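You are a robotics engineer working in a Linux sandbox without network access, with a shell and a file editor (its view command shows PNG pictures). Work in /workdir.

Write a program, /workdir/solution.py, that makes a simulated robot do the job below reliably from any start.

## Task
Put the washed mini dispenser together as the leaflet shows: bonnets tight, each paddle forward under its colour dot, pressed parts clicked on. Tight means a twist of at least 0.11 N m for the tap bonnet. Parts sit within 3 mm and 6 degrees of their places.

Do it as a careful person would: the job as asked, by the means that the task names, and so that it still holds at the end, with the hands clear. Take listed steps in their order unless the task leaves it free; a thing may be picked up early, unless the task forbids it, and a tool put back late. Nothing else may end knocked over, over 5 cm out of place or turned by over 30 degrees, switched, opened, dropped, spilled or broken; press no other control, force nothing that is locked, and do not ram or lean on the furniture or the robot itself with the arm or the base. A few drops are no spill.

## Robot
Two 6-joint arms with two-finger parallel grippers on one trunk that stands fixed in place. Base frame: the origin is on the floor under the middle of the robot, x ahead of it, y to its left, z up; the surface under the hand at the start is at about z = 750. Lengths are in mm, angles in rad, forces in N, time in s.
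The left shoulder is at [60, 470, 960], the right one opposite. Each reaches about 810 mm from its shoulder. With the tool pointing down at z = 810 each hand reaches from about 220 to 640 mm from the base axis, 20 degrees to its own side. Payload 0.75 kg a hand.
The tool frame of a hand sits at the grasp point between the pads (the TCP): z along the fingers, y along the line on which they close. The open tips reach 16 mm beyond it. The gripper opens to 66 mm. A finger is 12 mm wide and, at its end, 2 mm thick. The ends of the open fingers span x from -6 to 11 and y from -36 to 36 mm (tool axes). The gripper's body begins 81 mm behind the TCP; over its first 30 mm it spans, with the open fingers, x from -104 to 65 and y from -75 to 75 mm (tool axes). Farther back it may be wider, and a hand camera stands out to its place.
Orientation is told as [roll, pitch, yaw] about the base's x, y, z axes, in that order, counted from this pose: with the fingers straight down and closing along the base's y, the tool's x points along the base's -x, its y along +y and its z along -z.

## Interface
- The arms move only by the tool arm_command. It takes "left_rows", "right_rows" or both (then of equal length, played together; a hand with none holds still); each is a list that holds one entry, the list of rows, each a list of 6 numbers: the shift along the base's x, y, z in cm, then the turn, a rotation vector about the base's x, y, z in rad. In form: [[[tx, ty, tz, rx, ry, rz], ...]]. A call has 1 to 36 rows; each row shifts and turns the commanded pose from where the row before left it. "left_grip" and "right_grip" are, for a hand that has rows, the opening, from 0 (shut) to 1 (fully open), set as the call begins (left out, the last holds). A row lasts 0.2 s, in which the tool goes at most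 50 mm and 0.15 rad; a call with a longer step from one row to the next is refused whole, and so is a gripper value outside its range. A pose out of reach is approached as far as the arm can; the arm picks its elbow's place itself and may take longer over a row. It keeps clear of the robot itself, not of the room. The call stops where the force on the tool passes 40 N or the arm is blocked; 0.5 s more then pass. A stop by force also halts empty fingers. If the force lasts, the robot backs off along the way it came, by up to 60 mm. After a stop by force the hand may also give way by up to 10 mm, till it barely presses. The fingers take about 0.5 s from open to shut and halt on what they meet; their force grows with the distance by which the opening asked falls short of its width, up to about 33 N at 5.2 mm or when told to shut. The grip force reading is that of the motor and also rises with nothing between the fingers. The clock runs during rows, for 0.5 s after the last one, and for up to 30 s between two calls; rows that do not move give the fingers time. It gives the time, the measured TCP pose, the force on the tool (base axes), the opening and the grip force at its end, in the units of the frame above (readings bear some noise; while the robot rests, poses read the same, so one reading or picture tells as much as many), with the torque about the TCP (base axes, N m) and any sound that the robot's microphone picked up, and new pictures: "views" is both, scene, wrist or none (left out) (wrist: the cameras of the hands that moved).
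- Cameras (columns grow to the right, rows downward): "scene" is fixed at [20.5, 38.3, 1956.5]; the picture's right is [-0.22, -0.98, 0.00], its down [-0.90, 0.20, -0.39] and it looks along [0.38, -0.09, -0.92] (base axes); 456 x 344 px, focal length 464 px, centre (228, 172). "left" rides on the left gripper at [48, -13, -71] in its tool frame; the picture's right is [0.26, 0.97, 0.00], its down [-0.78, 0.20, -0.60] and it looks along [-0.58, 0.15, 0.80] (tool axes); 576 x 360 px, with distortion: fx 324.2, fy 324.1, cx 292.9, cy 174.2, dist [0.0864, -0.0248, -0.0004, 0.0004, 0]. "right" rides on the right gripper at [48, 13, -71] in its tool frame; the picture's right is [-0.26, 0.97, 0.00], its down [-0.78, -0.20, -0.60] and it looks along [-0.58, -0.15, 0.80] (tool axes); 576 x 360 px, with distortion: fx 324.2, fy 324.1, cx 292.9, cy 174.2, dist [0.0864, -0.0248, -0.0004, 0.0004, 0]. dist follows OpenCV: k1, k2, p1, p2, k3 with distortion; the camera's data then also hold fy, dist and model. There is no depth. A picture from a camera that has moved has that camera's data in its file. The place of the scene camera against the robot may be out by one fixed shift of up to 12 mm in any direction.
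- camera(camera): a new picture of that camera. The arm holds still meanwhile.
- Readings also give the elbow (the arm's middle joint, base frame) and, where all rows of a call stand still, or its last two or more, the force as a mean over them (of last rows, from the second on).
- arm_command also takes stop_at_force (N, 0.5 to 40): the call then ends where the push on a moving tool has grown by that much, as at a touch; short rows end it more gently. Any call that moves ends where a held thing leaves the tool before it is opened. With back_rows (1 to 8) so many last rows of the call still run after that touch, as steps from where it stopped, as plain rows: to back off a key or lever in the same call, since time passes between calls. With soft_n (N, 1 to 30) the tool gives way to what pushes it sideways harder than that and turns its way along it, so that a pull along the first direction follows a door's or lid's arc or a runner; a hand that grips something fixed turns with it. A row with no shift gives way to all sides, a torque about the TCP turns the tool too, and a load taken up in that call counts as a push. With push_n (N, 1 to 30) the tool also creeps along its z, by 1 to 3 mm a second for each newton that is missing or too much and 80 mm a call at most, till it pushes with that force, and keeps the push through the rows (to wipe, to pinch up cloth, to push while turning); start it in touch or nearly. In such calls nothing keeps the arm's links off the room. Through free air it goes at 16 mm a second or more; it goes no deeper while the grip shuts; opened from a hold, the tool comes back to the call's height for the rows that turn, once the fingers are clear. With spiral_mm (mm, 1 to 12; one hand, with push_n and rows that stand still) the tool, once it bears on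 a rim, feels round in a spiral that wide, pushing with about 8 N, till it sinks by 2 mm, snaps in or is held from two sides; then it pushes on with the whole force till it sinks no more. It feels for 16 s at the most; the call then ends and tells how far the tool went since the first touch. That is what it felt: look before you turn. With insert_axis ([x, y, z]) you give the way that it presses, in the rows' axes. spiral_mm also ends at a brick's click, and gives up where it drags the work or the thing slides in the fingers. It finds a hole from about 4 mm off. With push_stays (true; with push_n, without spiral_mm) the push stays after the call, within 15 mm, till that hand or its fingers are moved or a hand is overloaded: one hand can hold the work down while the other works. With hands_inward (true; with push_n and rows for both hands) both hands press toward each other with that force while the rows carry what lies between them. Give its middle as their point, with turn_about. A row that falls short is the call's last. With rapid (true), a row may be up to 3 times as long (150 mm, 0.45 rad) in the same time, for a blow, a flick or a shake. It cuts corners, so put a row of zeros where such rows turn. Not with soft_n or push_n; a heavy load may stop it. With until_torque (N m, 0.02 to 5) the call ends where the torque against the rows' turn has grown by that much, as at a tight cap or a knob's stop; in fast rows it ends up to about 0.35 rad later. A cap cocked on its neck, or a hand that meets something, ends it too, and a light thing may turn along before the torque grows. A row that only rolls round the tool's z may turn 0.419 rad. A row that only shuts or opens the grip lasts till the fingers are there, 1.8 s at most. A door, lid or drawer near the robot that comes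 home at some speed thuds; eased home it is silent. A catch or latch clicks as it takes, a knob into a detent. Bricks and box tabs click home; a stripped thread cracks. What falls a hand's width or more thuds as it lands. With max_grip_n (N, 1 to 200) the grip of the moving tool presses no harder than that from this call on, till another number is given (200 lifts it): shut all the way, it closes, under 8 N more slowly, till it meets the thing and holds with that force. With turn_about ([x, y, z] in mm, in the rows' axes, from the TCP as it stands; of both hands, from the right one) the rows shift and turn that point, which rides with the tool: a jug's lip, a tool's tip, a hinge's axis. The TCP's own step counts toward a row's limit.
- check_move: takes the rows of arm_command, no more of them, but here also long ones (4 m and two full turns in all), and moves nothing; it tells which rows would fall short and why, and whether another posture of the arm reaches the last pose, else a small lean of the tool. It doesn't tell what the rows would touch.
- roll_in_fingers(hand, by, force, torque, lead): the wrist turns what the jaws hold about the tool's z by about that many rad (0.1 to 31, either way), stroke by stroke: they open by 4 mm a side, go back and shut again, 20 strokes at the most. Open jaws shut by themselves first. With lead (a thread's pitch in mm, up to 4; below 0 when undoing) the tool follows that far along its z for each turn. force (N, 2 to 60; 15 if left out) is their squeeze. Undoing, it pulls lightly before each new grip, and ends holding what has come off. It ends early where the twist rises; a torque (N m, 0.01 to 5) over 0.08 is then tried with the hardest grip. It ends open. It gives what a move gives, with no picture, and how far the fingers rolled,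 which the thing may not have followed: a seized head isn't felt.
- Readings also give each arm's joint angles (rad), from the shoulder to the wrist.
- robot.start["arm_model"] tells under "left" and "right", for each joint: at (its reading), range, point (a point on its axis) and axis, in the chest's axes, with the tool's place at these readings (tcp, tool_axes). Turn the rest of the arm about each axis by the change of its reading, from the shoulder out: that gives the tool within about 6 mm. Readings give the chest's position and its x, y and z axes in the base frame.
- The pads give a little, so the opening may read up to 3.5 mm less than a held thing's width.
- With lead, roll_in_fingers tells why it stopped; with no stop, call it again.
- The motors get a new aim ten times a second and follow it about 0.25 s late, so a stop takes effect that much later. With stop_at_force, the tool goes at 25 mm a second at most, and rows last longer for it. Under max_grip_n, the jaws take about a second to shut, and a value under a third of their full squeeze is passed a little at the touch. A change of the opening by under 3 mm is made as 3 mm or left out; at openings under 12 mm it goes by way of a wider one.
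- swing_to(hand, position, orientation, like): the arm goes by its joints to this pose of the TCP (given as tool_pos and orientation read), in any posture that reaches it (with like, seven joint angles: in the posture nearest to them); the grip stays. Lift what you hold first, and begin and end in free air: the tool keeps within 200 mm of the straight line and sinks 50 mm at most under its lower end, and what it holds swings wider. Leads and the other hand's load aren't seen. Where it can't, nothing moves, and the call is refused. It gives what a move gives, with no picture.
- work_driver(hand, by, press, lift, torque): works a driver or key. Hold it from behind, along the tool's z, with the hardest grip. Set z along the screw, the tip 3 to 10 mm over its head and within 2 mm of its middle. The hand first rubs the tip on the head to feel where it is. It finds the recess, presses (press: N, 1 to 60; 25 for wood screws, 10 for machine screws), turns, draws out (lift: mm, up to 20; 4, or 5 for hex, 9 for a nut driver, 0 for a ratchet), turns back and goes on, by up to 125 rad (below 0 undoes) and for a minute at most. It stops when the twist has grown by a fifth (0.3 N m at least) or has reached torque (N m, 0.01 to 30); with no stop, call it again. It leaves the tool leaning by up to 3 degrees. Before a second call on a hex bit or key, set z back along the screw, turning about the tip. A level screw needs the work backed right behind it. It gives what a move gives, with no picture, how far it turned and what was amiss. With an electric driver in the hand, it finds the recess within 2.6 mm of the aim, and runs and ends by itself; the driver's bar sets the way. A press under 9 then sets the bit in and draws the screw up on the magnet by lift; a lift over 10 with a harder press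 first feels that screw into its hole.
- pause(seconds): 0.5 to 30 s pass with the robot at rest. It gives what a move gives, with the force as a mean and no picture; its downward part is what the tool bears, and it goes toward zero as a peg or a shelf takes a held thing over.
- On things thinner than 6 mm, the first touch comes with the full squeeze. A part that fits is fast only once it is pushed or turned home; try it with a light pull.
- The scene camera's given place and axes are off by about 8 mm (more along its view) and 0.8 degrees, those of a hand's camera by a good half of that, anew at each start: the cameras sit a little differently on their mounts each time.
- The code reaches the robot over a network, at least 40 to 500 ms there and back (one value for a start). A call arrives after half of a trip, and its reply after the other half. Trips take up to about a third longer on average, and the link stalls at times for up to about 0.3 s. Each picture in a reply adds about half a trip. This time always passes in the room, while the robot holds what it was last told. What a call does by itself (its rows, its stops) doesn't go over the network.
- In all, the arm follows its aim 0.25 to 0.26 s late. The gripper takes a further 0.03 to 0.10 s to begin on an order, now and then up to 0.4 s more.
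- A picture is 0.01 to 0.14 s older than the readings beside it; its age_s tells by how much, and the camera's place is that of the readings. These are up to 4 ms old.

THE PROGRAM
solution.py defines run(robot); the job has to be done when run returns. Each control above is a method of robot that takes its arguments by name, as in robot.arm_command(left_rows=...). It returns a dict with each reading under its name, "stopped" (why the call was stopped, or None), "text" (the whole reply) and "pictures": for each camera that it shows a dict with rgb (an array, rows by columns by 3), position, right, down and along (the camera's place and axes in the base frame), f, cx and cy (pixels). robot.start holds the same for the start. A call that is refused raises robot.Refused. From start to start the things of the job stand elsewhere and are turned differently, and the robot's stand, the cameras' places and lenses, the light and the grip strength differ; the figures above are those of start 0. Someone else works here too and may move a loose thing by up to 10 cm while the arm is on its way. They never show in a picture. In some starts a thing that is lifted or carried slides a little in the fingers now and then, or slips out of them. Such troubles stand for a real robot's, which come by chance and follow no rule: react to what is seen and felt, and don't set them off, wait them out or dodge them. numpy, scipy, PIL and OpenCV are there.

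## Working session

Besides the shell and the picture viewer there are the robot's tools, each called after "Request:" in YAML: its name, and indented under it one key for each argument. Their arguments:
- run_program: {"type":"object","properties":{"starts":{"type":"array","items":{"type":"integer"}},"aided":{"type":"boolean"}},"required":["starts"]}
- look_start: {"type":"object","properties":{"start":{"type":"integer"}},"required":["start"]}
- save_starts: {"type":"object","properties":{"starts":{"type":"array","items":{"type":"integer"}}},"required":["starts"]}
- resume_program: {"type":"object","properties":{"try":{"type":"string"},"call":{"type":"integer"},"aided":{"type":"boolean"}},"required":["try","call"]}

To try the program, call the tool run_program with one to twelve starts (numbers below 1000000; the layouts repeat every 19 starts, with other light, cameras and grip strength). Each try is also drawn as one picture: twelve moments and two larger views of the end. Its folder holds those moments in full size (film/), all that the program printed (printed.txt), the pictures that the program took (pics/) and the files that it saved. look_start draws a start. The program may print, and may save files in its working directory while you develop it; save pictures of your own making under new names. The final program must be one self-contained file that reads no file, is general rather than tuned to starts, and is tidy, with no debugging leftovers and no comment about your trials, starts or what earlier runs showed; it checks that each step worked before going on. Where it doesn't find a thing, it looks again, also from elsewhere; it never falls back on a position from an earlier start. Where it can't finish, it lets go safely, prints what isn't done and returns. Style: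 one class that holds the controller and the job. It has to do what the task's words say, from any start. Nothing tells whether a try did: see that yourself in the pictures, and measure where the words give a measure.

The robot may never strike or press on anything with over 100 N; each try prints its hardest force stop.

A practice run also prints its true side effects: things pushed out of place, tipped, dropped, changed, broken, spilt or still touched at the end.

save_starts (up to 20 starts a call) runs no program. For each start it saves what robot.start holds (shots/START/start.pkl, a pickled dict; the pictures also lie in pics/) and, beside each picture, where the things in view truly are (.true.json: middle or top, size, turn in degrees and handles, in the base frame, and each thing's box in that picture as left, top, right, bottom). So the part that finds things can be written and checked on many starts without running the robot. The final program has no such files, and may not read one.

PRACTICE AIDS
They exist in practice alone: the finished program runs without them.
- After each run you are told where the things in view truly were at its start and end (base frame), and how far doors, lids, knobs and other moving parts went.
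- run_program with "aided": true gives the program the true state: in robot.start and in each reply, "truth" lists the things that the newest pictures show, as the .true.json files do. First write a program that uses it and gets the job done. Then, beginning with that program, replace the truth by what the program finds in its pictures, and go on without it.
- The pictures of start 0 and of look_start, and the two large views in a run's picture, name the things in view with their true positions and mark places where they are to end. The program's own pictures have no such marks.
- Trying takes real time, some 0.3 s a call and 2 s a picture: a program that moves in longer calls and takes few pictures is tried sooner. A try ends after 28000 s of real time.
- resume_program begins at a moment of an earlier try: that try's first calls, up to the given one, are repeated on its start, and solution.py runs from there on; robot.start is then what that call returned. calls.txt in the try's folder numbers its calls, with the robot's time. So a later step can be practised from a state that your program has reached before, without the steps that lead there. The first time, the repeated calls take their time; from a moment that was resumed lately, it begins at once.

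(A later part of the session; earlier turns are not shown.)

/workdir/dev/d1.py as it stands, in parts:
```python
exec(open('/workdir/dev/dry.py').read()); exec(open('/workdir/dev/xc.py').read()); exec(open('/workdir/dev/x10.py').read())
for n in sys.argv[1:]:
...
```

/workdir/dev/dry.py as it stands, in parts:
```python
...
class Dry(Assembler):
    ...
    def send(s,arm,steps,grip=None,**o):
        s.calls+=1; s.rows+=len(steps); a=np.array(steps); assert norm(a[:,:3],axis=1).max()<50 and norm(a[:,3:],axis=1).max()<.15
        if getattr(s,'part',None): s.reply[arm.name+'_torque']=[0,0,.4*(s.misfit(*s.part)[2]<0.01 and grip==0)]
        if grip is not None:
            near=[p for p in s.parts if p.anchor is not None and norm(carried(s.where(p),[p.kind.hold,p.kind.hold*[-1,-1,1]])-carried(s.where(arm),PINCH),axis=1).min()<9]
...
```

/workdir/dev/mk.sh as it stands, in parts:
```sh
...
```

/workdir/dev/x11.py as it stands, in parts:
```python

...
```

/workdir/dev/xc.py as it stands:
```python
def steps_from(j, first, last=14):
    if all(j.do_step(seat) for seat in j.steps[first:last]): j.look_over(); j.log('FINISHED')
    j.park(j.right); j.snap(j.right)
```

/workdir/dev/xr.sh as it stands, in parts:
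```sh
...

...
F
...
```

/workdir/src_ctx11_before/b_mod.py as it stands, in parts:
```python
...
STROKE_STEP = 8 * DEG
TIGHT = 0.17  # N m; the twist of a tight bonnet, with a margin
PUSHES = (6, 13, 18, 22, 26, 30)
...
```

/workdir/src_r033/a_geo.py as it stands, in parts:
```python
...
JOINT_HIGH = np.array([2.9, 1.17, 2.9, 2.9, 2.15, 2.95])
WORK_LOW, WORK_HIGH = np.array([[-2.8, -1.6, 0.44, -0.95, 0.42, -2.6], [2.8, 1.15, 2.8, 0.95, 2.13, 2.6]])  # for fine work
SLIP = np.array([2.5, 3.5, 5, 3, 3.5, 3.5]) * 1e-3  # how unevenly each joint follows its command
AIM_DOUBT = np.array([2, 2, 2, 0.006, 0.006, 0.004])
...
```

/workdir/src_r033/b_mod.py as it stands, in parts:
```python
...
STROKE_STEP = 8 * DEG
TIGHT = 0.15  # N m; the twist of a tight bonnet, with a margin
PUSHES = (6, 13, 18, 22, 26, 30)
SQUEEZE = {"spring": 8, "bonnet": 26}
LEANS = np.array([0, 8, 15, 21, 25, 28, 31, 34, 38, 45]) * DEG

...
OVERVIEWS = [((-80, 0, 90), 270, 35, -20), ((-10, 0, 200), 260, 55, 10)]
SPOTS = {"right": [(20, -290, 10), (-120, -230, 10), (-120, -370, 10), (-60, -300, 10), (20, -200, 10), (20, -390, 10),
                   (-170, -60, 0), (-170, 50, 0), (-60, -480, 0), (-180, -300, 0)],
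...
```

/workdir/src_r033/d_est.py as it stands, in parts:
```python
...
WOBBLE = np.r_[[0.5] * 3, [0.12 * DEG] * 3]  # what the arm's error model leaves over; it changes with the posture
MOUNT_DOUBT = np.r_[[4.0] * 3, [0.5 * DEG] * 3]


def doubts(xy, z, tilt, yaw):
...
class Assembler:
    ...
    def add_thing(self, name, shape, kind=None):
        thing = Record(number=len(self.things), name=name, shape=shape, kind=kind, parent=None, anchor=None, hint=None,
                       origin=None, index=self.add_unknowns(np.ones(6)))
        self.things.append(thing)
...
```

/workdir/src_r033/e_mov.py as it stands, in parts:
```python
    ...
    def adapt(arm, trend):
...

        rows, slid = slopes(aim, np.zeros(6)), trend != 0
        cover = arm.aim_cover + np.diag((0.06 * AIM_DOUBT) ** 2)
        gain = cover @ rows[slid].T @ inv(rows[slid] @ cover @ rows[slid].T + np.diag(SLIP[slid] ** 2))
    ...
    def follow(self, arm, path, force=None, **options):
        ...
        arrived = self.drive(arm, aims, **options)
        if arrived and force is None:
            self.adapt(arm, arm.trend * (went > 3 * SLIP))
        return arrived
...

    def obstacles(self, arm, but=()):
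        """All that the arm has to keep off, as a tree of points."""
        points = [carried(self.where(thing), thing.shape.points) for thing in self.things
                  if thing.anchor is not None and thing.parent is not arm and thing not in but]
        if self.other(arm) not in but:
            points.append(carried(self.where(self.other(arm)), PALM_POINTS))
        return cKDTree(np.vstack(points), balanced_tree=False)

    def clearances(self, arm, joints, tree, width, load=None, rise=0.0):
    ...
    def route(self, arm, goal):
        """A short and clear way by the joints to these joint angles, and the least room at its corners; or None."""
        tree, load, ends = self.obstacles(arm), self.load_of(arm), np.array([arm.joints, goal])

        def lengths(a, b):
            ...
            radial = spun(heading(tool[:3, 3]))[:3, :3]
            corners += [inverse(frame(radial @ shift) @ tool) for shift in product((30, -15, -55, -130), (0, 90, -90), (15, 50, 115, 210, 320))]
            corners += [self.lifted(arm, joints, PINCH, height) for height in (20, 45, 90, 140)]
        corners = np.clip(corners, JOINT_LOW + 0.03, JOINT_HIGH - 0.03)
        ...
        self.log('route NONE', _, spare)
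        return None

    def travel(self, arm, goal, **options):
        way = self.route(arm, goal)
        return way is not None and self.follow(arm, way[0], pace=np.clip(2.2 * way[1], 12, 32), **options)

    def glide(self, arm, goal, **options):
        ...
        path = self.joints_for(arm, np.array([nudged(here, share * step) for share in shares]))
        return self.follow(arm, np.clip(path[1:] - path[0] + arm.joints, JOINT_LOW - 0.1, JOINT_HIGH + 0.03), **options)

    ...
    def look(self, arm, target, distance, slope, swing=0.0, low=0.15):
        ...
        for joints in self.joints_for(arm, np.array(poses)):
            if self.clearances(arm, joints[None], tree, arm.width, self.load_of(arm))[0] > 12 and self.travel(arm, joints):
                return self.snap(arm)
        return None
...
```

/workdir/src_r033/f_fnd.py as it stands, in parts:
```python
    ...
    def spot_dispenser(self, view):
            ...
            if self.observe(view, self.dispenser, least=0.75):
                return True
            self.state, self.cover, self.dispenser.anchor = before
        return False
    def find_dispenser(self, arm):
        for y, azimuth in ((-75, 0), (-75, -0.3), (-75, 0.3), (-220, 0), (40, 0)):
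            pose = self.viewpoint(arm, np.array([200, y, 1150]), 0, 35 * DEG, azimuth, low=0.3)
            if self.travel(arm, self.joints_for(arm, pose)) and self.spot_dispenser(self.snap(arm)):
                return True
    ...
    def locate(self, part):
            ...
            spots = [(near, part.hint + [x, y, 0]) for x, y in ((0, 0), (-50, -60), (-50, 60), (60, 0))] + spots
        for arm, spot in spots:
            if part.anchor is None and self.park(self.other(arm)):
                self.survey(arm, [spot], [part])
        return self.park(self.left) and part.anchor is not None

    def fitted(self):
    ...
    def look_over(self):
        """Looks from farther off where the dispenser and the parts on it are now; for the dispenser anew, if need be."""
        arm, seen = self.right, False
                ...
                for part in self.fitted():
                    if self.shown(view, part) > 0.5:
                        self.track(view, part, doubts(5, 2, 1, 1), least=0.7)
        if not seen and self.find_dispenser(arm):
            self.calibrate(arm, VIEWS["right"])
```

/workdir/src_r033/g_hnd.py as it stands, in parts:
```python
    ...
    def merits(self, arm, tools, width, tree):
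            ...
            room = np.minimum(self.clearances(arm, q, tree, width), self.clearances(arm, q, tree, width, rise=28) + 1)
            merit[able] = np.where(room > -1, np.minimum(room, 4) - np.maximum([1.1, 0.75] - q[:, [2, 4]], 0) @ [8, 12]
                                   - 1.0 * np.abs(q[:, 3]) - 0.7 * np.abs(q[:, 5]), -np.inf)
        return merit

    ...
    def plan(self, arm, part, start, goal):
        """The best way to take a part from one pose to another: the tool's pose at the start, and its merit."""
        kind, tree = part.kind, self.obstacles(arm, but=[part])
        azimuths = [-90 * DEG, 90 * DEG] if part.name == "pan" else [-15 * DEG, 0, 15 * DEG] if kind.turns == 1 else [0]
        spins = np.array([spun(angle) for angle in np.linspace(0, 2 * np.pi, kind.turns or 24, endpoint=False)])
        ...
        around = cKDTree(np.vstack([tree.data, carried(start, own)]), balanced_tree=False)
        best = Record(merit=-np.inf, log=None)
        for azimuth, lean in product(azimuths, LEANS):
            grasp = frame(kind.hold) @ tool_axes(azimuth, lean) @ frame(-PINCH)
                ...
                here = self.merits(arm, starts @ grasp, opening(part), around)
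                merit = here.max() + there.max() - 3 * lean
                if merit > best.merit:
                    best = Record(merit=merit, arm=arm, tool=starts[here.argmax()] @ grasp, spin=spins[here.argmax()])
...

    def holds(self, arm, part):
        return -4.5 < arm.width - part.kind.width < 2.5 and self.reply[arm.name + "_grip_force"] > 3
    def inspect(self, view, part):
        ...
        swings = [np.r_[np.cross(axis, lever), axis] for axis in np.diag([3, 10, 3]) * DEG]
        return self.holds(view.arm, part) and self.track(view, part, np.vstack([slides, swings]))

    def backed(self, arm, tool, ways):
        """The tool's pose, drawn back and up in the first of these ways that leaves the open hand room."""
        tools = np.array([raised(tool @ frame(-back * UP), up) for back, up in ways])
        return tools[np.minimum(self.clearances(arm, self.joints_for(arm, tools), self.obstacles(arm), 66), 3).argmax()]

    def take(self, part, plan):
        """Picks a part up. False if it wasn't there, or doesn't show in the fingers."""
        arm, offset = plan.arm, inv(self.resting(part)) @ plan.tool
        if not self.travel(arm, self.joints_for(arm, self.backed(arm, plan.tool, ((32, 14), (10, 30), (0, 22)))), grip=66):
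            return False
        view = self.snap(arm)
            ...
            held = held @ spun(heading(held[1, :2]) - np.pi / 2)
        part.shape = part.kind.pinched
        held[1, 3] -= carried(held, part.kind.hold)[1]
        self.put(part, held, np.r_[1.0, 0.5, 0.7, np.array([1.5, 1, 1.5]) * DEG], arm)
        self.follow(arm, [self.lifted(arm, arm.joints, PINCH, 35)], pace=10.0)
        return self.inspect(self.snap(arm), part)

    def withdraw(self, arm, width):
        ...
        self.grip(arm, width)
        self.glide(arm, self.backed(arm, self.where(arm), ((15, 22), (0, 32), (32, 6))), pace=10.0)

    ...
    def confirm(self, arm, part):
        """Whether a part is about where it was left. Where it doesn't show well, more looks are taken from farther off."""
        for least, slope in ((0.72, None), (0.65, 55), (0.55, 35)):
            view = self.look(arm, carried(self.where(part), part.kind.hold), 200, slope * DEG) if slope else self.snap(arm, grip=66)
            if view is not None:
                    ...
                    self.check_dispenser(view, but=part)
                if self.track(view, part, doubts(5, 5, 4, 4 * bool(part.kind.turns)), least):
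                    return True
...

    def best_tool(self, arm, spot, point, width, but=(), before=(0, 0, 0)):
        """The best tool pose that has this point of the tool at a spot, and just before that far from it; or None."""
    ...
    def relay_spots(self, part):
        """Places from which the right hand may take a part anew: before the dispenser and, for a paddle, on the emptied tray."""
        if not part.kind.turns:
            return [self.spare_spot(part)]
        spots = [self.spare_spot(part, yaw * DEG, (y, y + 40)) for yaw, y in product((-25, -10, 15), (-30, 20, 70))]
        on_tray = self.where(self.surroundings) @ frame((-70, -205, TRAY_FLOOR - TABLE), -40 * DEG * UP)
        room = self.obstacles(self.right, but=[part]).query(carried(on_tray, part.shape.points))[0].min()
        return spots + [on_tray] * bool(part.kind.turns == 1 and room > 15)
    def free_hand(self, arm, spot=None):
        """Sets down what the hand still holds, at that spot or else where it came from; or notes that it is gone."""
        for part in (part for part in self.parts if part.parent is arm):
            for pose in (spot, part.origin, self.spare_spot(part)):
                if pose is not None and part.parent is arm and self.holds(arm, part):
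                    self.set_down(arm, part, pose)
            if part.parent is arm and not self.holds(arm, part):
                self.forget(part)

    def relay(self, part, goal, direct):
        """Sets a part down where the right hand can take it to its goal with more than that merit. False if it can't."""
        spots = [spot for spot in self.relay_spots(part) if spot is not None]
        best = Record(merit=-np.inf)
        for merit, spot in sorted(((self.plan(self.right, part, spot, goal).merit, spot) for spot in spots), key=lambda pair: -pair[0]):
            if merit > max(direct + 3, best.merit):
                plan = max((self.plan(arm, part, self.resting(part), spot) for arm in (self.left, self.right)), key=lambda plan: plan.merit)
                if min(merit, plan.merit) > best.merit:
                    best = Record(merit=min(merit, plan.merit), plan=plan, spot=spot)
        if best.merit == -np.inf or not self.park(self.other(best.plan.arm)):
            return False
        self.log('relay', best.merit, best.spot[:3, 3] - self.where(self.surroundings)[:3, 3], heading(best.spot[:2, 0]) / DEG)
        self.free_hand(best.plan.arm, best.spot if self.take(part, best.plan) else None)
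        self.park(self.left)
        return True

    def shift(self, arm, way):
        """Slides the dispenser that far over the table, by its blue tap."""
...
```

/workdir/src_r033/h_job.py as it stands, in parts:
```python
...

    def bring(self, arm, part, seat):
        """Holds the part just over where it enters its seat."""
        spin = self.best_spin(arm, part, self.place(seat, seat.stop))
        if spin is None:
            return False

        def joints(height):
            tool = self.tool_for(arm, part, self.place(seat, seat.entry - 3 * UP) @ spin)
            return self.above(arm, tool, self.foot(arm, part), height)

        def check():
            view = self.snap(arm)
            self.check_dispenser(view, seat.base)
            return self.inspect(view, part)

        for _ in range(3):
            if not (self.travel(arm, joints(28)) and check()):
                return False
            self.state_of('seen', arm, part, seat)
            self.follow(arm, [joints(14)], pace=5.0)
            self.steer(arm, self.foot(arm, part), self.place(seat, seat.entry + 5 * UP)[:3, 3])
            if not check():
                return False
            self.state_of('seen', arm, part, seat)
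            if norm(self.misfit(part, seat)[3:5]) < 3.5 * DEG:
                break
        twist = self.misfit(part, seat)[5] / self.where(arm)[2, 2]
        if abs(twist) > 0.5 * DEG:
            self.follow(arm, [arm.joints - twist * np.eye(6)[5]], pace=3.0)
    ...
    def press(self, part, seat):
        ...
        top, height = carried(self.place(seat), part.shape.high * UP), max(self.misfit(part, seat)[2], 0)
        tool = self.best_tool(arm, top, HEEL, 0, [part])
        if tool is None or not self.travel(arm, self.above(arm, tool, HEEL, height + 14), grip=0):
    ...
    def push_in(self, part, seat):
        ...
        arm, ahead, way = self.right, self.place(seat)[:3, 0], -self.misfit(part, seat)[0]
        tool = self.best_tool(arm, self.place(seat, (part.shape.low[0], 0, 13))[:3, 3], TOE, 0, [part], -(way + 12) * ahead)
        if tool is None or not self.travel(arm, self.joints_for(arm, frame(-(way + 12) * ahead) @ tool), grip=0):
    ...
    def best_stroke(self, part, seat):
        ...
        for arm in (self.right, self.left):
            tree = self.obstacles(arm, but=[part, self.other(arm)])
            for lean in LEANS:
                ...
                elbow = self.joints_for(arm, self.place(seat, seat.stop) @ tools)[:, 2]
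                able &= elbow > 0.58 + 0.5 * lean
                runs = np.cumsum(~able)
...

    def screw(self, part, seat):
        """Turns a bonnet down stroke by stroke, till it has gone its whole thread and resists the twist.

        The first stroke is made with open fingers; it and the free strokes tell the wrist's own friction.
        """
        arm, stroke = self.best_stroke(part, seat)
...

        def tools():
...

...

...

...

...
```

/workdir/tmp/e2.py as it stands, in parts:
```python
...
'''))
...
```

```bash
cd /workdir; cat > tmp/e1.py <<'EOF'
exec(open('/workdir/dev/ed.py').read())
edit('src/a_geo.py',
 ("WORK_LOW, WORK_HIGH = np.array([[-2.8, -1.6, 0.44,", "WORK_LOW, WORK_HIGH = np.array([[-2.8, -1.6, 0.53,"),
 ("SLIP = np.array(", "BENT = 0.65  # an elbow that is bent less than this is too near to its stretched posture for free moves\nSLIP = np.array("))
edit('src/b_mod.py',
 ("TIGHT = 0.15  # N m; the twist of a tight bonnet, with a margin", "TIGHT = 0.17  # N m; the twist of a tight bonnet, with a margin"))
between('src/b_mod.py', 'SPOTS = {', 'TRAYS =', '''SPOTS = {"right": [(20, -290, 10), (-110, -260, 10), (-110, -380, 10), (-170, -260, 10), (-110, -220, 10), (50, -380, 10),
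                   (50, -220, 10), (-30, -260, 10), (10, -380, 10), (-170, -60, 0), (-170, 50, 0), (-60, -480, 0)],
         "left": [(-100, 270, 10), (-60, 390, 10), (50, 420, 10), (50, 270, 10), (-130, 400, 10), (-30, 260, 10),
                  (-140, 340, 10), (50, 220, 10), (120, 330, 10), (-30, 500, 0), (-30, 180, 0), (-180, 200, 0)]}
''')
edit('src/e_mov.py',
 ("        if arrived and force is None:\n            self.adapt(arm, arm.trend", "        if arrived and force is None:\n            self.adapt(arm, arm.trend"),
 ("        rows, slid = slopes(aim, np.zeros(6)), trend != 0\n", "        rows, slid = slopes(aim, np.zeros(6)), (trend != 0) & (arm.joints[2] > JOINT_LOW[2])\n"),
 ('''    def obstacles(self, arm, but=()):
        """All that the arm has to keep off, as a tree of points."""
        points = [carried(self.where(thing), thing.shape.points) for thing in self.things
                  if thing.anchor is not None and thing.parent is not arm and thing not in but]
        if self.other(arm) not in but:
            points.append(carried(self.where(self.other(arm)), PALM_POINTS))
        return cKDTree(np.vstack(points), balanced_tree=False)
''', '''    def obstacles(self, arm, but=None, more=np.zeros((0, 3))):
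        """All that the arm has to keep off, as a tree of points."""
        points = [carried(self.where(thing), thing.shape.points) for thing in self.things
                  if thing.anchor is not None and thing.parent is not arm and thing is not but]
        return cKDTree(np.vstack([*points, more]), balanced_tree=False)
'''),
 ("        tree, load, ends = self.obstacles(arm), self.load_of(arm), np.array([arm.joints, goal])\n",
  "        tree = self.obstacles(arm, more=carried(self.where(self.other(arm)), PALM_POINTS))\n        load, ends = self.load_of(arm), np.array([arm.joints, goal])\n"),
 ('''            corners += [inverse(frame(radial @ shift) @ tool) for shift in product((30, -15, -55, -130), (0, 90, -90), (15, 50, 115, 210, 320))]
''', '''            shifts = product((30, -15, -55, -130), (0, 90, -90), (15, 50, 115, 210, 320))
            corners += [np.maximum(inverse(frame(radial @ shift) @ tool), [-9, -9, BENT, -9, -9, -9]) for shift in shifts]
'''),
 ('''    def travel(self, arm, goal, **options):
        way = self.route(arm, goal)
        return way is not None and self.follow(arm, way[0], pace=np.clip(2.2 * way[1], 12, 32), **options)
''', '''    def go(self, arm, goal, **options):
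        way = self.route(arm, goal)
        return way is not None and self.follow(arm, way[0], pace=np.clip(2.2 * way[1], 12, 32), **options)

    def park(self, arm):
        joints = self.joints_for(arm, frame((300, 450 * np.sign(SHOULDER[arm.name][1]), 1080)) @ tool_axes(0, 0.2))
        return norm(joints - arm.joints) < 0.2 or self.go(arm, joints)

    def travel(self, arm, goal, **options):
        """Takes an arm to these joint angles, with the other one out of its way."""
        return self.park(self.other(arm)) and self.go(arm, goal, **options)
'''),
 ("JOINT_LOW - 0.1, JOINT_HIGH + 0.03)", "JOINT_LOW, JOINT_HIGH + 0.03)"),
 ('''            if self.clearances(arm, joints[None], tree, arm.width, self.load_of(arm))[0] > 12 and self.travel(arm, joints):
''', '''            room = self.clearances(arm, joints[None], tree, arm.width, self.load_of(arm))[0]
            if joints[2] > BENT and room > 12 and self.travel(arm, joints):
'''))
between('src/e_mov.py', '''        return None

    def park(self, arm):''', None, "        return None\n")
edit('src/f_fnd.py',
 ('''        for y, azimuth in ((-75, 0), (-75, -0.3), (-75, 0.3), (-220, 0), (40, 0)):
            pose = self.viewpoint(arm, np.array([200, y, 1150]), 0, 35 * DEG, azimuth, low=0.3)
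''', '''        for y, slope, azimuth in ((-75, 35, 0), (-75, 47, 0), (-75, 41, -17), (-75, 41, 17), (-200, 41, 0), (-75, 41, 35)):
            pose = self.viewpoint(arm, np.array([200, y, 1150]), 0, slope * DEG, azimuth * DEG, low=0.3)
'''),
 ('''        for arm, spot in spots:
            if part.anchor is None and self.park(self.other(arm)):
                self.survey(arm, [spot], [part])
        return self.park(self.left) and part.anchor is not None
''', '''        return any(self.survey(arm, [spot], [part]) for arm, spot in spots)
'''),
 ('''        """Looks from farther off where the dispenser and the parts on it are now; for the dispenser anew, if need be."""''',
  '''        """Looks from farther off where the dispenser is now, anew if need be, and at the parts that can move on it."""'''),
 ('''                    if self.shown(view, part) > 0.5:
                        self.track(view, part, doubts(5, 2, 1, 1), least=0.7)
''', '''                    if part.name in PLAY and self.shown(view, part) > 0.5:
                        self.track(view, part, PLAY[part.name], least=0.75)
'''))
edit('src/b_mod.py',
 ('LEANS = np.array(', 'PLAY = {"pan": 5 * np.eye(6)[0], "red paddle": 0.3 * np.eye(6)[5], "blue paddle": 0.3 * np.eye(6)[5]}  # how a touch may shift them\nLEANS = np.array('))
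edit('src/g_hnd.py',
 ('''            merit[able] = np.where(room > -1, np.minimum(room, 4) - np.maximum([1.1, 0.75] - q[:, [2, 4]], 0) @ [8, 12]
                                   - 1.0 * np.abs(q[:, 3]) - 0.7 * np.abs(q[:, 5]), -np.inf)
''', '''            strain = np.maximum([1.1, 0.8, 0.75] - q[:, [2, 2, 4]], 0) @ [8, 20, 12] + np.abs(q[:, [3, 5]]) @ [1, 0.7]
            merit[able] = np.where(room > -1, np.minimum(room, 4) - strain, -np.inf)
'''),
 ("        kind, tree = part.kind, self.obstacles(arm, but=[part])\n", "        kind, tree = part.kind, self.obstacles(arm, but=part)\n"),
 ("        best = Record(merit=-np.inf, log=None)\n        for azimuth, lean in product(azimuths, LEANS):",
  "        best = Record(merit=-np.inf, arm=arm, log=None)\n        for azimuth, lean in product(azimuths, LEANS):"),
 ("                merit = here.max() + there.max() - 3 * lean\n",
  "                merit = here.max() + there.max() - lean * (3 + 20 * lean * (kind.turns == 1)) - (arm is self.left)\n"),
 ('''    def holds(self, arm, part):''', '''    def best_plan(self, part, start, goal):
        return max((self.plan(arm, part, start, goal) for arm in (self.right, self.left)), key=lambda plan: plan.merit)

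    def holds(self, arm, part):'''),
 ("self.track(view, part, np.vstack([slides, swings]))", 'self.track(view, part, np.vstack([slides, swings]), 0.45 if part.name == "collar" else 0.55)'),
 ('''        """The tool's pose, drawn back and up in the first of these ways that leaves the open hand room."""
        tools = np.array([raised(tool @ frame(-back * UP), up) for back, up in ways])
        return tools[np.minimum(self.clearances(arm, self.joints_for(arm, tools), self.obstacles(arm), 66), 3).argmax()]
''', '''        """Joint angles with the tool drawn back and up, in the first of these ways that leaves the open hand room."""
        joints = self.joints_for(arm, np.array([raised(tool @ frame(-back * UP), up) for back, up in ways]))
        joints = np.vstack([joints[joints[:, 2] > BENT], self.above(arm, tool, PINCH, 30)])
        return joints[np.minimum(self.clearances(arm, joints, self.obstacles(arm), 66), 3).argmax()]
'''),
 ("self.travel(arm, self.joints_for(arm, self.backed(arm, plan.tool, ((32, 14), (10, 30), (0, 22)))), grip=66)",
  "self.travel(arm, self.backed(arm, plan.tool, ((32, 14), (10, 30), (0, 22))), grip=66)"),
 ("        part.shape = part.kind.pinched\n        held[1, 3] -= carried(held, part.kind.hold)[1]\n        self.put(part, held, np.r_[1.0, 0.5, 0.7, np.array([1.5, 1, 1.5]) * DEG], arm)\n",
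  "        held[1, 3] -= carried(held, part.kind.hold)[1]\n        part.shape, part.grasp = part.kind.pinched, held\n        self.put(part, held, GRASP_DOUBT, arm)\n"),
 ("self.glide(arm, self.backed(arm, self.where(arm), ((15, 22), (0, 32), (32, 6))), pace=10.0)",
  "self.follow(arm, [self.backed(arm, self.where(arm), ((15, 22), (0, 32), (32, 6)))], pace=10.0)"),
 ('''        for least, slope in ((0.72, None), (0.65, 55), (0.55, 35)):
''', '''        for least, slope, turn in ((0.72, None, 4), (0.65, 55, 12), (0.55, 35, 25)):
            least, turn = (0.75, turn) if part.kind.turns == 1 else (least, 4 * bool(part.kind.turns))
'''),
 ("doubts(5, 5, 4, 4 * bool(part.kind.turns)), least)", "doubts(5, 5, 4, turn), least)"),
 ("def best_tool(self, arm, spot, point, width, but=(), before", "def best_tool(self, arm, spot, point, width, but=None, before"),
 ('''        """Places from which the right hand may take a part anew: before the dispenser and, for a paddle, on the emptied tray."""''',
  '''        """Places from which a hand may take a part anew: before the dispenser and, for a paddle, on the emptied tray."""'''),
 ("product((-25, -10, 15), (-30, 20, 70))", "product((-25, -10, 15), (-30, 20, 70))"),
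 ("self.obstacles(self.right, but=[part])", "self.obstacles(self.right, but=part)"),
 ('''        """Sets down what the hand still holds, at that spot or else where it came from; or notes that it is gone."""
        for part in (part for part in self.parts if part.parent is arm):
            for pose in (spot, part.origin, self.spare_spot(part)):
                if pose is not None and part.parent is arm and self.holds(arm, part):
                    self.set_down(arm, part, pose)
''', '''        """Sets down what the hand still holds, at that spot or else where it came from; or notes that it is gone.

        A part that has swung too far in the fingers for that is set back as it was taken, and rights itself on the tray.
        """
        for part in (part for part in self.parts if part.parent is arm):
            for attempt, pose in enumerate((spot, part.origin, self.spare_spot(part), part.origin)):
                if pose is not None and part.parent is arm and self.holds(arm, part):
                    if attempt == 3:
                        self.put(part, part.grasp, GRASP_DOUBT, arm)
                    self.set_down(arm, part, pose)
'''))
between('src/g_hnd.py', '    def relay(self, part, goal, direct):', '    def shift(', '''    def relay(self, part, goal, direct):
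        """Sets a part down where a hand can take it to its goal with clearly more than that merit. False if it can't."""
        onward = [(self.best_plan(part, spot, goal).merit, spot) for spot in self.relay_spots(part) if spot is not None]
        best = Record(merit=direct + 3, plan=None)
        for merit, spot in sorted(onward, key=lambda pair: -pair[0]):
            if merit > best.merit:
                plan = self.best_plan(part, self.resting(part), spot)
                if min(merit, plan.merit + 4) > best.merit:
                    best = Record(merit=min(merit, plan.merit + 4), plan=plan, spot=spot)
        if best.plan:
            self.log('relay', best.plan.arm.name, direct, best.merit, best.spot[:3, 3] - self.where(self.surroundings)[:3, 3], heading(best.spot[:2, 0]) / DEG)
            self.free_hand(best.plan.arm, best.spot if self.take(part, best.plan) else None)
        return bool(best.plan)

''')
edit('src/g_hnd.py', ("        arm, offset = plan.arm, inv(self.resting(part)) @ plan.tool\n", "        arm, offset = plan.arm, inv(self.resting(part)) @ plan.tool\n        self.log('take', arm.name, part.name, round(plan.merit, 1), plan.log)\n"))
edit('src/d_est.py', ("MOUNT_DOUBT = np.r_[[4.0] * 3, [0.5 * DEG] * 3]\n", "MOUNT_DOUBT = np.r_[[4.0] * 3, [0.5 * DEG] * 3]\nGRASP_DOUBT = np.r_[1.0, 0.5, 0.7, np.array([1.5, 1, 1.5]) * DEG]\n"),
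  ("origin=None, index", "origin=None, grasp=None, index"))
between('src/h_job.py', '    def bring(self', '        twist = self.misfit', '''    def bring(self, arm, part, seat):
        """Holds the part just over where it enters its seat. If it has shifted in the fingers, the way is planned anew."""
        def joints(height):
            tool = self.tool_for(arm, part, self.place(seat, seat.entry - 3 * UP) @ spin)
            return self.above(arm, tool, self.foot(arm, part), height)

        def check():
            view = self.snap(arm)
            self.check_dispenser(view, seat.base)
            return self.inspect(view, part)

        for _ in range(4):
            spin = self.best_spin(arm, part, self.place(seat, seat.stop))
            if spin is None or not (self.travel(arm, joints(28)) and check()):
                return False
            self.state_of('seen', arm, part, seat)
            if np.abs(joints(28) - arm.joints).max() > 0.15:
                continue
            self.follow(arm, [joints(14)], pace=5.0)
            self.steer(arm, self.foot(arm, part), self.place(seat, seat.entry + 5 * UP)[:3, 3])
            if not check():
                return False
            self.state_of('seen', arm, part, seat)
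            if norm(self.misfit(part, seat)[3:5]) < 3.5 * DEG:
                break
        if norm(self.misfit(part, seat)[3:5]) > 7 * DEG:
            return False
''')
edit('src/h_job.py',
 ("self.best_tool(arm, top, HEEL, 0, [part])", "self.best_tool(arm, top, HEEL, 0, part)"),
 ("TOE, 0, [part], ", "TOE, 0, part, "),
 ("self.obstacles(arm, but=[part, self.other(arm)])", "self.obstacles(arm, but=part)"),
 ("able &= elbow > 0.58 + 0.5 * lean", "able &= elbow > BENT + 0.4 * lean"))
between('src/h_job.py', '    def screw(self', '        for _ in range(2):\n            if not self.bring', '''    def screw(self, part, seat):
        """Turns a bonnet down stroke by stroke, till it has gone its whole thread and has twice stopped the twist."""
        arm, stroke = self.best_stroke(part, seat)
        width, height, resisted = part.kind.width + 10, min(self.misfit(part, seat)[2], THREAD), 0

        def tools():
            return self.place(seat, max(height, 0) * UP) @ stroke

        if len(stroke) < 3 or not self.travel(arm, self.above(arm, tools()[0], HUB, 25), grip=width):
            return
        for count in range(int(45 / (len(stroke) * STROKE_STEP))):
            if count % 4 == 0 or resisted > 1 or height < -1.5:
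                view = self.snap(arm)
                self.check_dispenser(view, but=part)
                if not self.track(view, part, doubts(1, 4, 1, 0)):
                    break
                self.log('bonnet', self.misfit(part, seat) * DG)
                if self.misfit(part, seat)[2] > max(height, 0) + 2:
                    height, resisted = min(self.misfit(part, seat)[2], THREAD), 0
                self.fast = resisted > 1 or height < -1.5
                if self.fast:
                    break
            self.settle(arm, HUB, carried(tools()[0], HUB), within=1.0, tries=3)
            path, start = self.joints_for(arm, tools()), self.where(arm)
            self.state_of(f'ready {carried(inv(self.place(seat)) @ self.where(arm), HUB)}', arm)
            free = self.follow(arm, path[1:] - path[0] + arm.joints, force=-3 * UP, grip=0, wait=4, rest=1,
                               max_grip_n=SQUEEZE["bonnet"], until_torque=TIGHT)
            turned = -step_to(start, self.where(arm))[5]
            self.state_of(f'stroke {count} {height:.1f} {free} {turned / DEG:.0f} twist {-self.where(arm)[:3, 2] @ self.reply[arm.name + "_torque"]:.2f} off {carried(inv(self.place(seat)) @ self.where(arm), HUB)} {self.true("bonnet", self.place(seat)[:3, 3])} {self.true("mini disp")}', arm)
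            if not self.holds(arm, part):
                break
            height -= PITCH * turned / (2 * np.pi)
            resisted = 0 if free or height > 1.2 else resisted + 1
            self.loosen(self.dispenser, doubts(0.5, 0, 0, 0.2))
            self.put(part, seat.pose @ frame(max(height, 0) * UP), doubts(0.2, 1, 0.5, 0.1), seat.base)
            self.follow(arm, path[max(int(turned / STROKE_STEP - 0.5), 0)::-1], grip=width, wait=2, rest=1)
        self.withdraw(arm, width)
        if not self.fast:
            self.look_over()
            self.confirm(self.right, part)

    def fetch(self, part, seat):
        """Gets a part into a hand. False if that failed, or if the part first had to be set down in better reach."""
        goal = self.place(seat, seat.stop)
        plan = self.best_plan(part, self.resting(part), goal)
        if part.parent is None and plan.merit < -3 and self.relay(part, goal, plan.merit):
            return False
        if plan.merit > -np.inf and self.take(part, plan):
            return True
        self.free_hand(plan.arm)
        return False

    def set_in(self, part, seat):
        """Takes the held part into its seat, presses it if the fingers can follow it home, and lets go."""
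        arm = part.parent
''')
edit('src/h_job.py',
 ('''        return (self.fast or (seat.way == "screw" and misfit[2] < THREAD / 2)
                or (np.abs(misfit) < [40 if seat.way == "slide" else 5, 5, 12, 0.15, 0.15, 0.07]).all())
''', '''        engaged = self.fast or (seat.way == "screw" and misfit[2] < THREAD / 2)
        near = (np.abs(misfit[:5]) < [40 if seat.way == "slide" else 5, 5, 12, 0.15, 0.15]).all()
        return (engaged or near) and abs(misfit[5]) < 0.08
'''),
 ("        self.fast = False\n        for _ in range(12):", "        self.fast = seat.part is not None\n        for _ in range(12):"),
 ("            elif part.parent is self.right or self.fetch(part, seat):", "            elif part.parent in (self.left, self.right) or self.fetch(part, seat):"),
 ("SPOTS[arm.name][:6]), parts)\n            self.park(arm)\n", "SPOTS[arm.name][:9]), parts)\n"))
between('src/h_job.py', '    def do_step(self', None, '''    def recheck(self):
        """Looks whether the parts that a later touch can shift are still in their places, and puts them right."""
        self.look_over()
        return all(self.fit(seat) for seat in self.steps if seat.part and seat.name in PLAY)

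    def do_step(self, seat):
        """One step of the leaflet. The dispenser goes back before the pan goes in."""
        if seat.name == "pan":
            self.slide_back()
        return self.fit(seat) and (seat.name not in ("grille", "blue paddle") or self.recheck())

    def work(self):
        """Does the job, takes the hands away, and gives the steps that aren't done."""
        if self.get_bearings():
            self.checkpoint('surveyed')
            self.draw_near()
            all(self.do_step(seat) for seat in self.steps)
        for arm in (self.right, self.left):
            self.free_hand(arm)
            self.park(arm)
        return [seat for seat in self.steps if not seat.part]
''')
edit('dev/xc.py', ("j.look_over(); j.log('FINISHED')", "j.log('FINISHED')"))
edit('dev/dry.py', ("        if getattr(s,'part',None): s.reply[arm.name+'_torque']=[0,0,.4*(s.misfit(*s.part)[2]<0.01 and grip==0)]\n", ""),
   ("        return True\n    def follow", "        return not (getattr(s,'part',None) and 'until_torque' in o and s.misfit(*s.part)[2]<0.01)\n    def follow"))
EOF
python tmp/e1.py && dev/mk.sh x10 && cat > dev/dall.sh <<'EOF'
#!/bin/bash
# dry runs of these layouts, two at a time
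cd /workdir; echo "$@" | tr ' ' '\n' | xargs -P2 -I{} sh -c 'timeout 500 python3 dev/d1.py {} > tmp/dry/{}.txt 2>&1'
python3 dev/dsum.py "$@"
EOF
cat > dev/dsum.py <<'EOF'
import sys,re
for n in sys.argv[1:]:
    L=open(f'/workdir/tmp/dry/{n}.txt').read().split('\n'); out=[]; 
    for l in L:
        m=re.search(r'STEP (\d+)',l)
        if m: out.append(f'|{m[1]}:')
        m=re.search(r'take (\w)\w+ .*? (-?[\d.]+) lean (\d+) here (\S+) there (\S+) q \[(.*)\]',l)
        if m: out.append(f"{m[1]}{float(m[2]):.0f}/{m[3]}°/{float(m[6].split()[2]):.2f}")
        if 'beyond' in l: out.append('B%d'%float(l.split()[-1]))
        if 'strokes' in l:
            c=max(eval(l[l.index('['):]),key=lambda c:c[2]); out.append(f'S{c[0]}{c[1]}')
        if re.search('FAILED|Error|LEFT|route NONE',l): out.append(l.strip()[:30])
    print(n,' '.join(out),L[-2][:24])
EOF
time dev/dall.sh 0 3 16 17
```

```text
0 B-27 |0: l6/8°/1.25 r4/25°/1.03 |1: l6/0°/1.05 r4/25°/0.97 |2: l6/0°/1.04 r4/31°/1.11 |3: l6/0°/1.05 r4/34°/1.08 |4: r6/0°/1.47 |5: r6/0°/1.45 r2/28°/1.66 |6: r5/15°/1.16 |7: r8/0°/1.24 |8: r5/15°/1.17 |9: r8/0°/1.26 |10: r5/15°/1.18 Sr12 |11: r7/0°/1.27 Sr11 |12: r1/8°/0.89 |13: r6/0°/1.23 total 509 5134 50.508221
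3 B3 |0: l-3/28°/0.78 |1: l-2/31°/0.84 |2: l2/38°/1.02 |3: l6/0°/1.11 r4/38°/1.11 |4: r6/0°/1.07 |5: r7/0°/1.15 r3/28°/1.25 |6: r4/28°/1.11 |7: r7/8°/1.15 |8: r4/28°/1.13 |9: r7/0°/0.94 |10: r4/28°/1.14 Sl11 |11: r6/0°/0.95 Sr11 |12: r1/8°/0.91 l4/0°/0.92 |13: r4/0°/0.90 total 482 4882 48.848423
16 B-31 |0: l6/0°/1.16 r5/25°/1.06 |1: l6/0°/1.15 r4/25°/1.01 |2: l1/38°/0.89 |3: l5/0°/1.09 r4/31°/1.09 |4: r6/0°/1.40 |5: r3/8°/1.02 l-2/28°/1.10 |6: r5/15°/1.08 |7: r8/0°/1.22 |8: r5/15°/1.10 |9: r7/0°/1.24 |10: r5/15°/1.11 Sr10 |11: r7/0°/1.25 Sr11 |12: r5/0°/1.92 r1/15°/0.94 |13: r5/0°/1.21 total 519 5085 66.438128
17 B8 |0: l-1/25°/0.71 |1: l-1/28°/0.77 |2: l2/38°/1.06 |3: l6/0°/1.07 r3/38°/1.01 |4: r6/0°/1.13 |5: r3/0°/1.07 r3/28°/1.33 |6: r4/25°/1.07 |7: r7/8°/1.15 |8: r4/25°/1.09 |9: r7/0°/0.95 |10: r4/25°/1.09 Sl11 |11: r6/0°/0.96 Sr11 |12: r1/8°/0.87 l4/0°/0.92 |13: r4/0°/0.91 total 483 4903 48.922348
real	1m56.872s
user	3m35.975s
sys	0m0.325s
```

```bash
cd /workdir; grep -h CHECKPOINT runs/034_start117/dev.txt runs/034_start108/dev.txt runs/034_start114/dev.txt runs/034_start122/dev.txt | awk '{printf "%s %s %s | ", $4,$5,$NF} /done 13|done 12/{print ""}'; dev/xr.sh 034_start117/cp_370 10; (dev/dall.sh 1 2 4 5 6 7 8 9 10 11 12 13 14 15 18 > tmp/dall.txt 2>&1 &)
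```

```text
surveyed 44 44 | done 0 92 | done 1 131 | done 2 170 | done 3 210 | done 4 238 | done 5 279 | done 6 299 | done 7 323 | done 8 347 | done 9 370 | done 10 471 | done 11 553 | done 12 576 | 
surveyed 32 32 | done 0 77 | done 1 99 | done 2 139 | done 3 183 | done 4 230 | done 5 274 | done 6 298 | done 7 318 | done 8 341 | done 9 365 | done 10 430 | done 11 555 | done 12 612 | 
done 13 636 | 
surveyed 34 34 | done 0 79 | done 1 120 | done 2 164 | done 3 208 | done 4 236 | done 5 274 | done 6 296 | done 7 317 | done 8 345 | done 9 368 | done 10 446 | done 11 511 | surveyed 36 36 | done 0 94 | done 1 129 | done 2 173 | done 3 211 | done 4 253 | done 5 317 | done 6 341 | done 7 363 | done 8 388 | done 9 414 | done 10 474 | done 11 535 | done 12 573 | 
done 13 601 | 
```

Request:
resume_program:
  try: "034_start117"
  call: 370
  aided: true

```text
start 117: the program ran to its end; ended at 2137 s after 352 calls; force stops 0; side effects: none; picture: runs/035_start117/film.png
truly, at the start (base frame, mm): mini dispenser middle [466.0, -3.0, 870.0], turned -94.0 degrees; bottle collar middle [350.0, 260.0, 778.0], turned -90.0 degrees; tap plunger middle [293.0, -173.0, 780.0], turned -90.0 degrees; tap plunger middle [355.0, -173.0, 780.0], turned -90.0 degrees; tap spring middle [355.0, -223.0, 763.0], turned -90.0 degrees; drip pan middle [513.0, -285.0, 766.0], turned -90.0 degrees; drip grille middle [427.0, -285.0, 769.0], turned -90.0 degrees; tank baffle middle [510.0, 465.0, 770.0], turned 167.0 degrees; bottle spike middle [345.0, 395.0, 773.0], turned -90.0 degrees; air filter middle [401.0, 386.0, 764.0], turned -128.0 degrees; tap bonnet middle [293.0, -279.0, 767.0], turned -90.0 degrees; red paddle middle [325.0, -337.0, 764.0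], turned -90.0 degrees; tap bonnet middle [355.0, -279.0, 767.0], turned -90.0 degrees; blue paddle middle [325.0, -397.0, 764.0], turned -90.0 degrees; parts tray middle [405.0, -285.0, 756.0], turned -90.0 degrees; parts tray middle [405.0, 305.0, 756.0], turned -90.0 degrees
truly, at the end (base frame, mm): mini dispenser middle [460.0, -11.0, 870.0], turned -91.0 degrees; bottle collar middle [501.0, -12.0, 964.0], turned -70.0 degrees; tap plunger middle [369.0, -59.0, 926.0], turned -14.0 degrees; tap spring middle [369.0, -60.0, 923.0], turned -86.0 degrees; drip pan middle [371.0, -11.0, 770.0], turned -91.0 degrees; drip grille middle [371.0, -12.0, 783.0], turned 89.0 degrees; bottle spike middle [501.0, -12.0, 968.0], turned -70.0 degrees; air filter middle [560.0, -89.0, 990.0], turned -134.0 degrees; tap bonnet middle [369.0, -58.0, 923.0], turned 139.0 degrees; red paddle middle [351.0, 38.0, 946.0], turned -91.0 degrees; tap bonnet middle [371.0, 38.0, 923.0], turned 179.0 degrees; blue paddle middle [349.0, -58.0, 946.0], turned -90.0 degrees; parts tray middle [405.0, -285.0, 756.0], turned -90.0 degrees; parts tray middle [405.0, 305.0, 756.0], turned -90.0 degrees; dispenser plug middle [670.0, -625.0, 930.0], turned 180.0 degrees
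truly, parts that move: red hot water paddle turns from 0 (shut) to 20 (open) degrees: -0 at the start, -0 to -0 on the way, -0 at the end; blue cold water paddle turns from 0 (shut) to 20 (open) degrees: -0 at the start, -0 to -0 on the way, -0 at the end
calls 722 pics 50 real 2342
```

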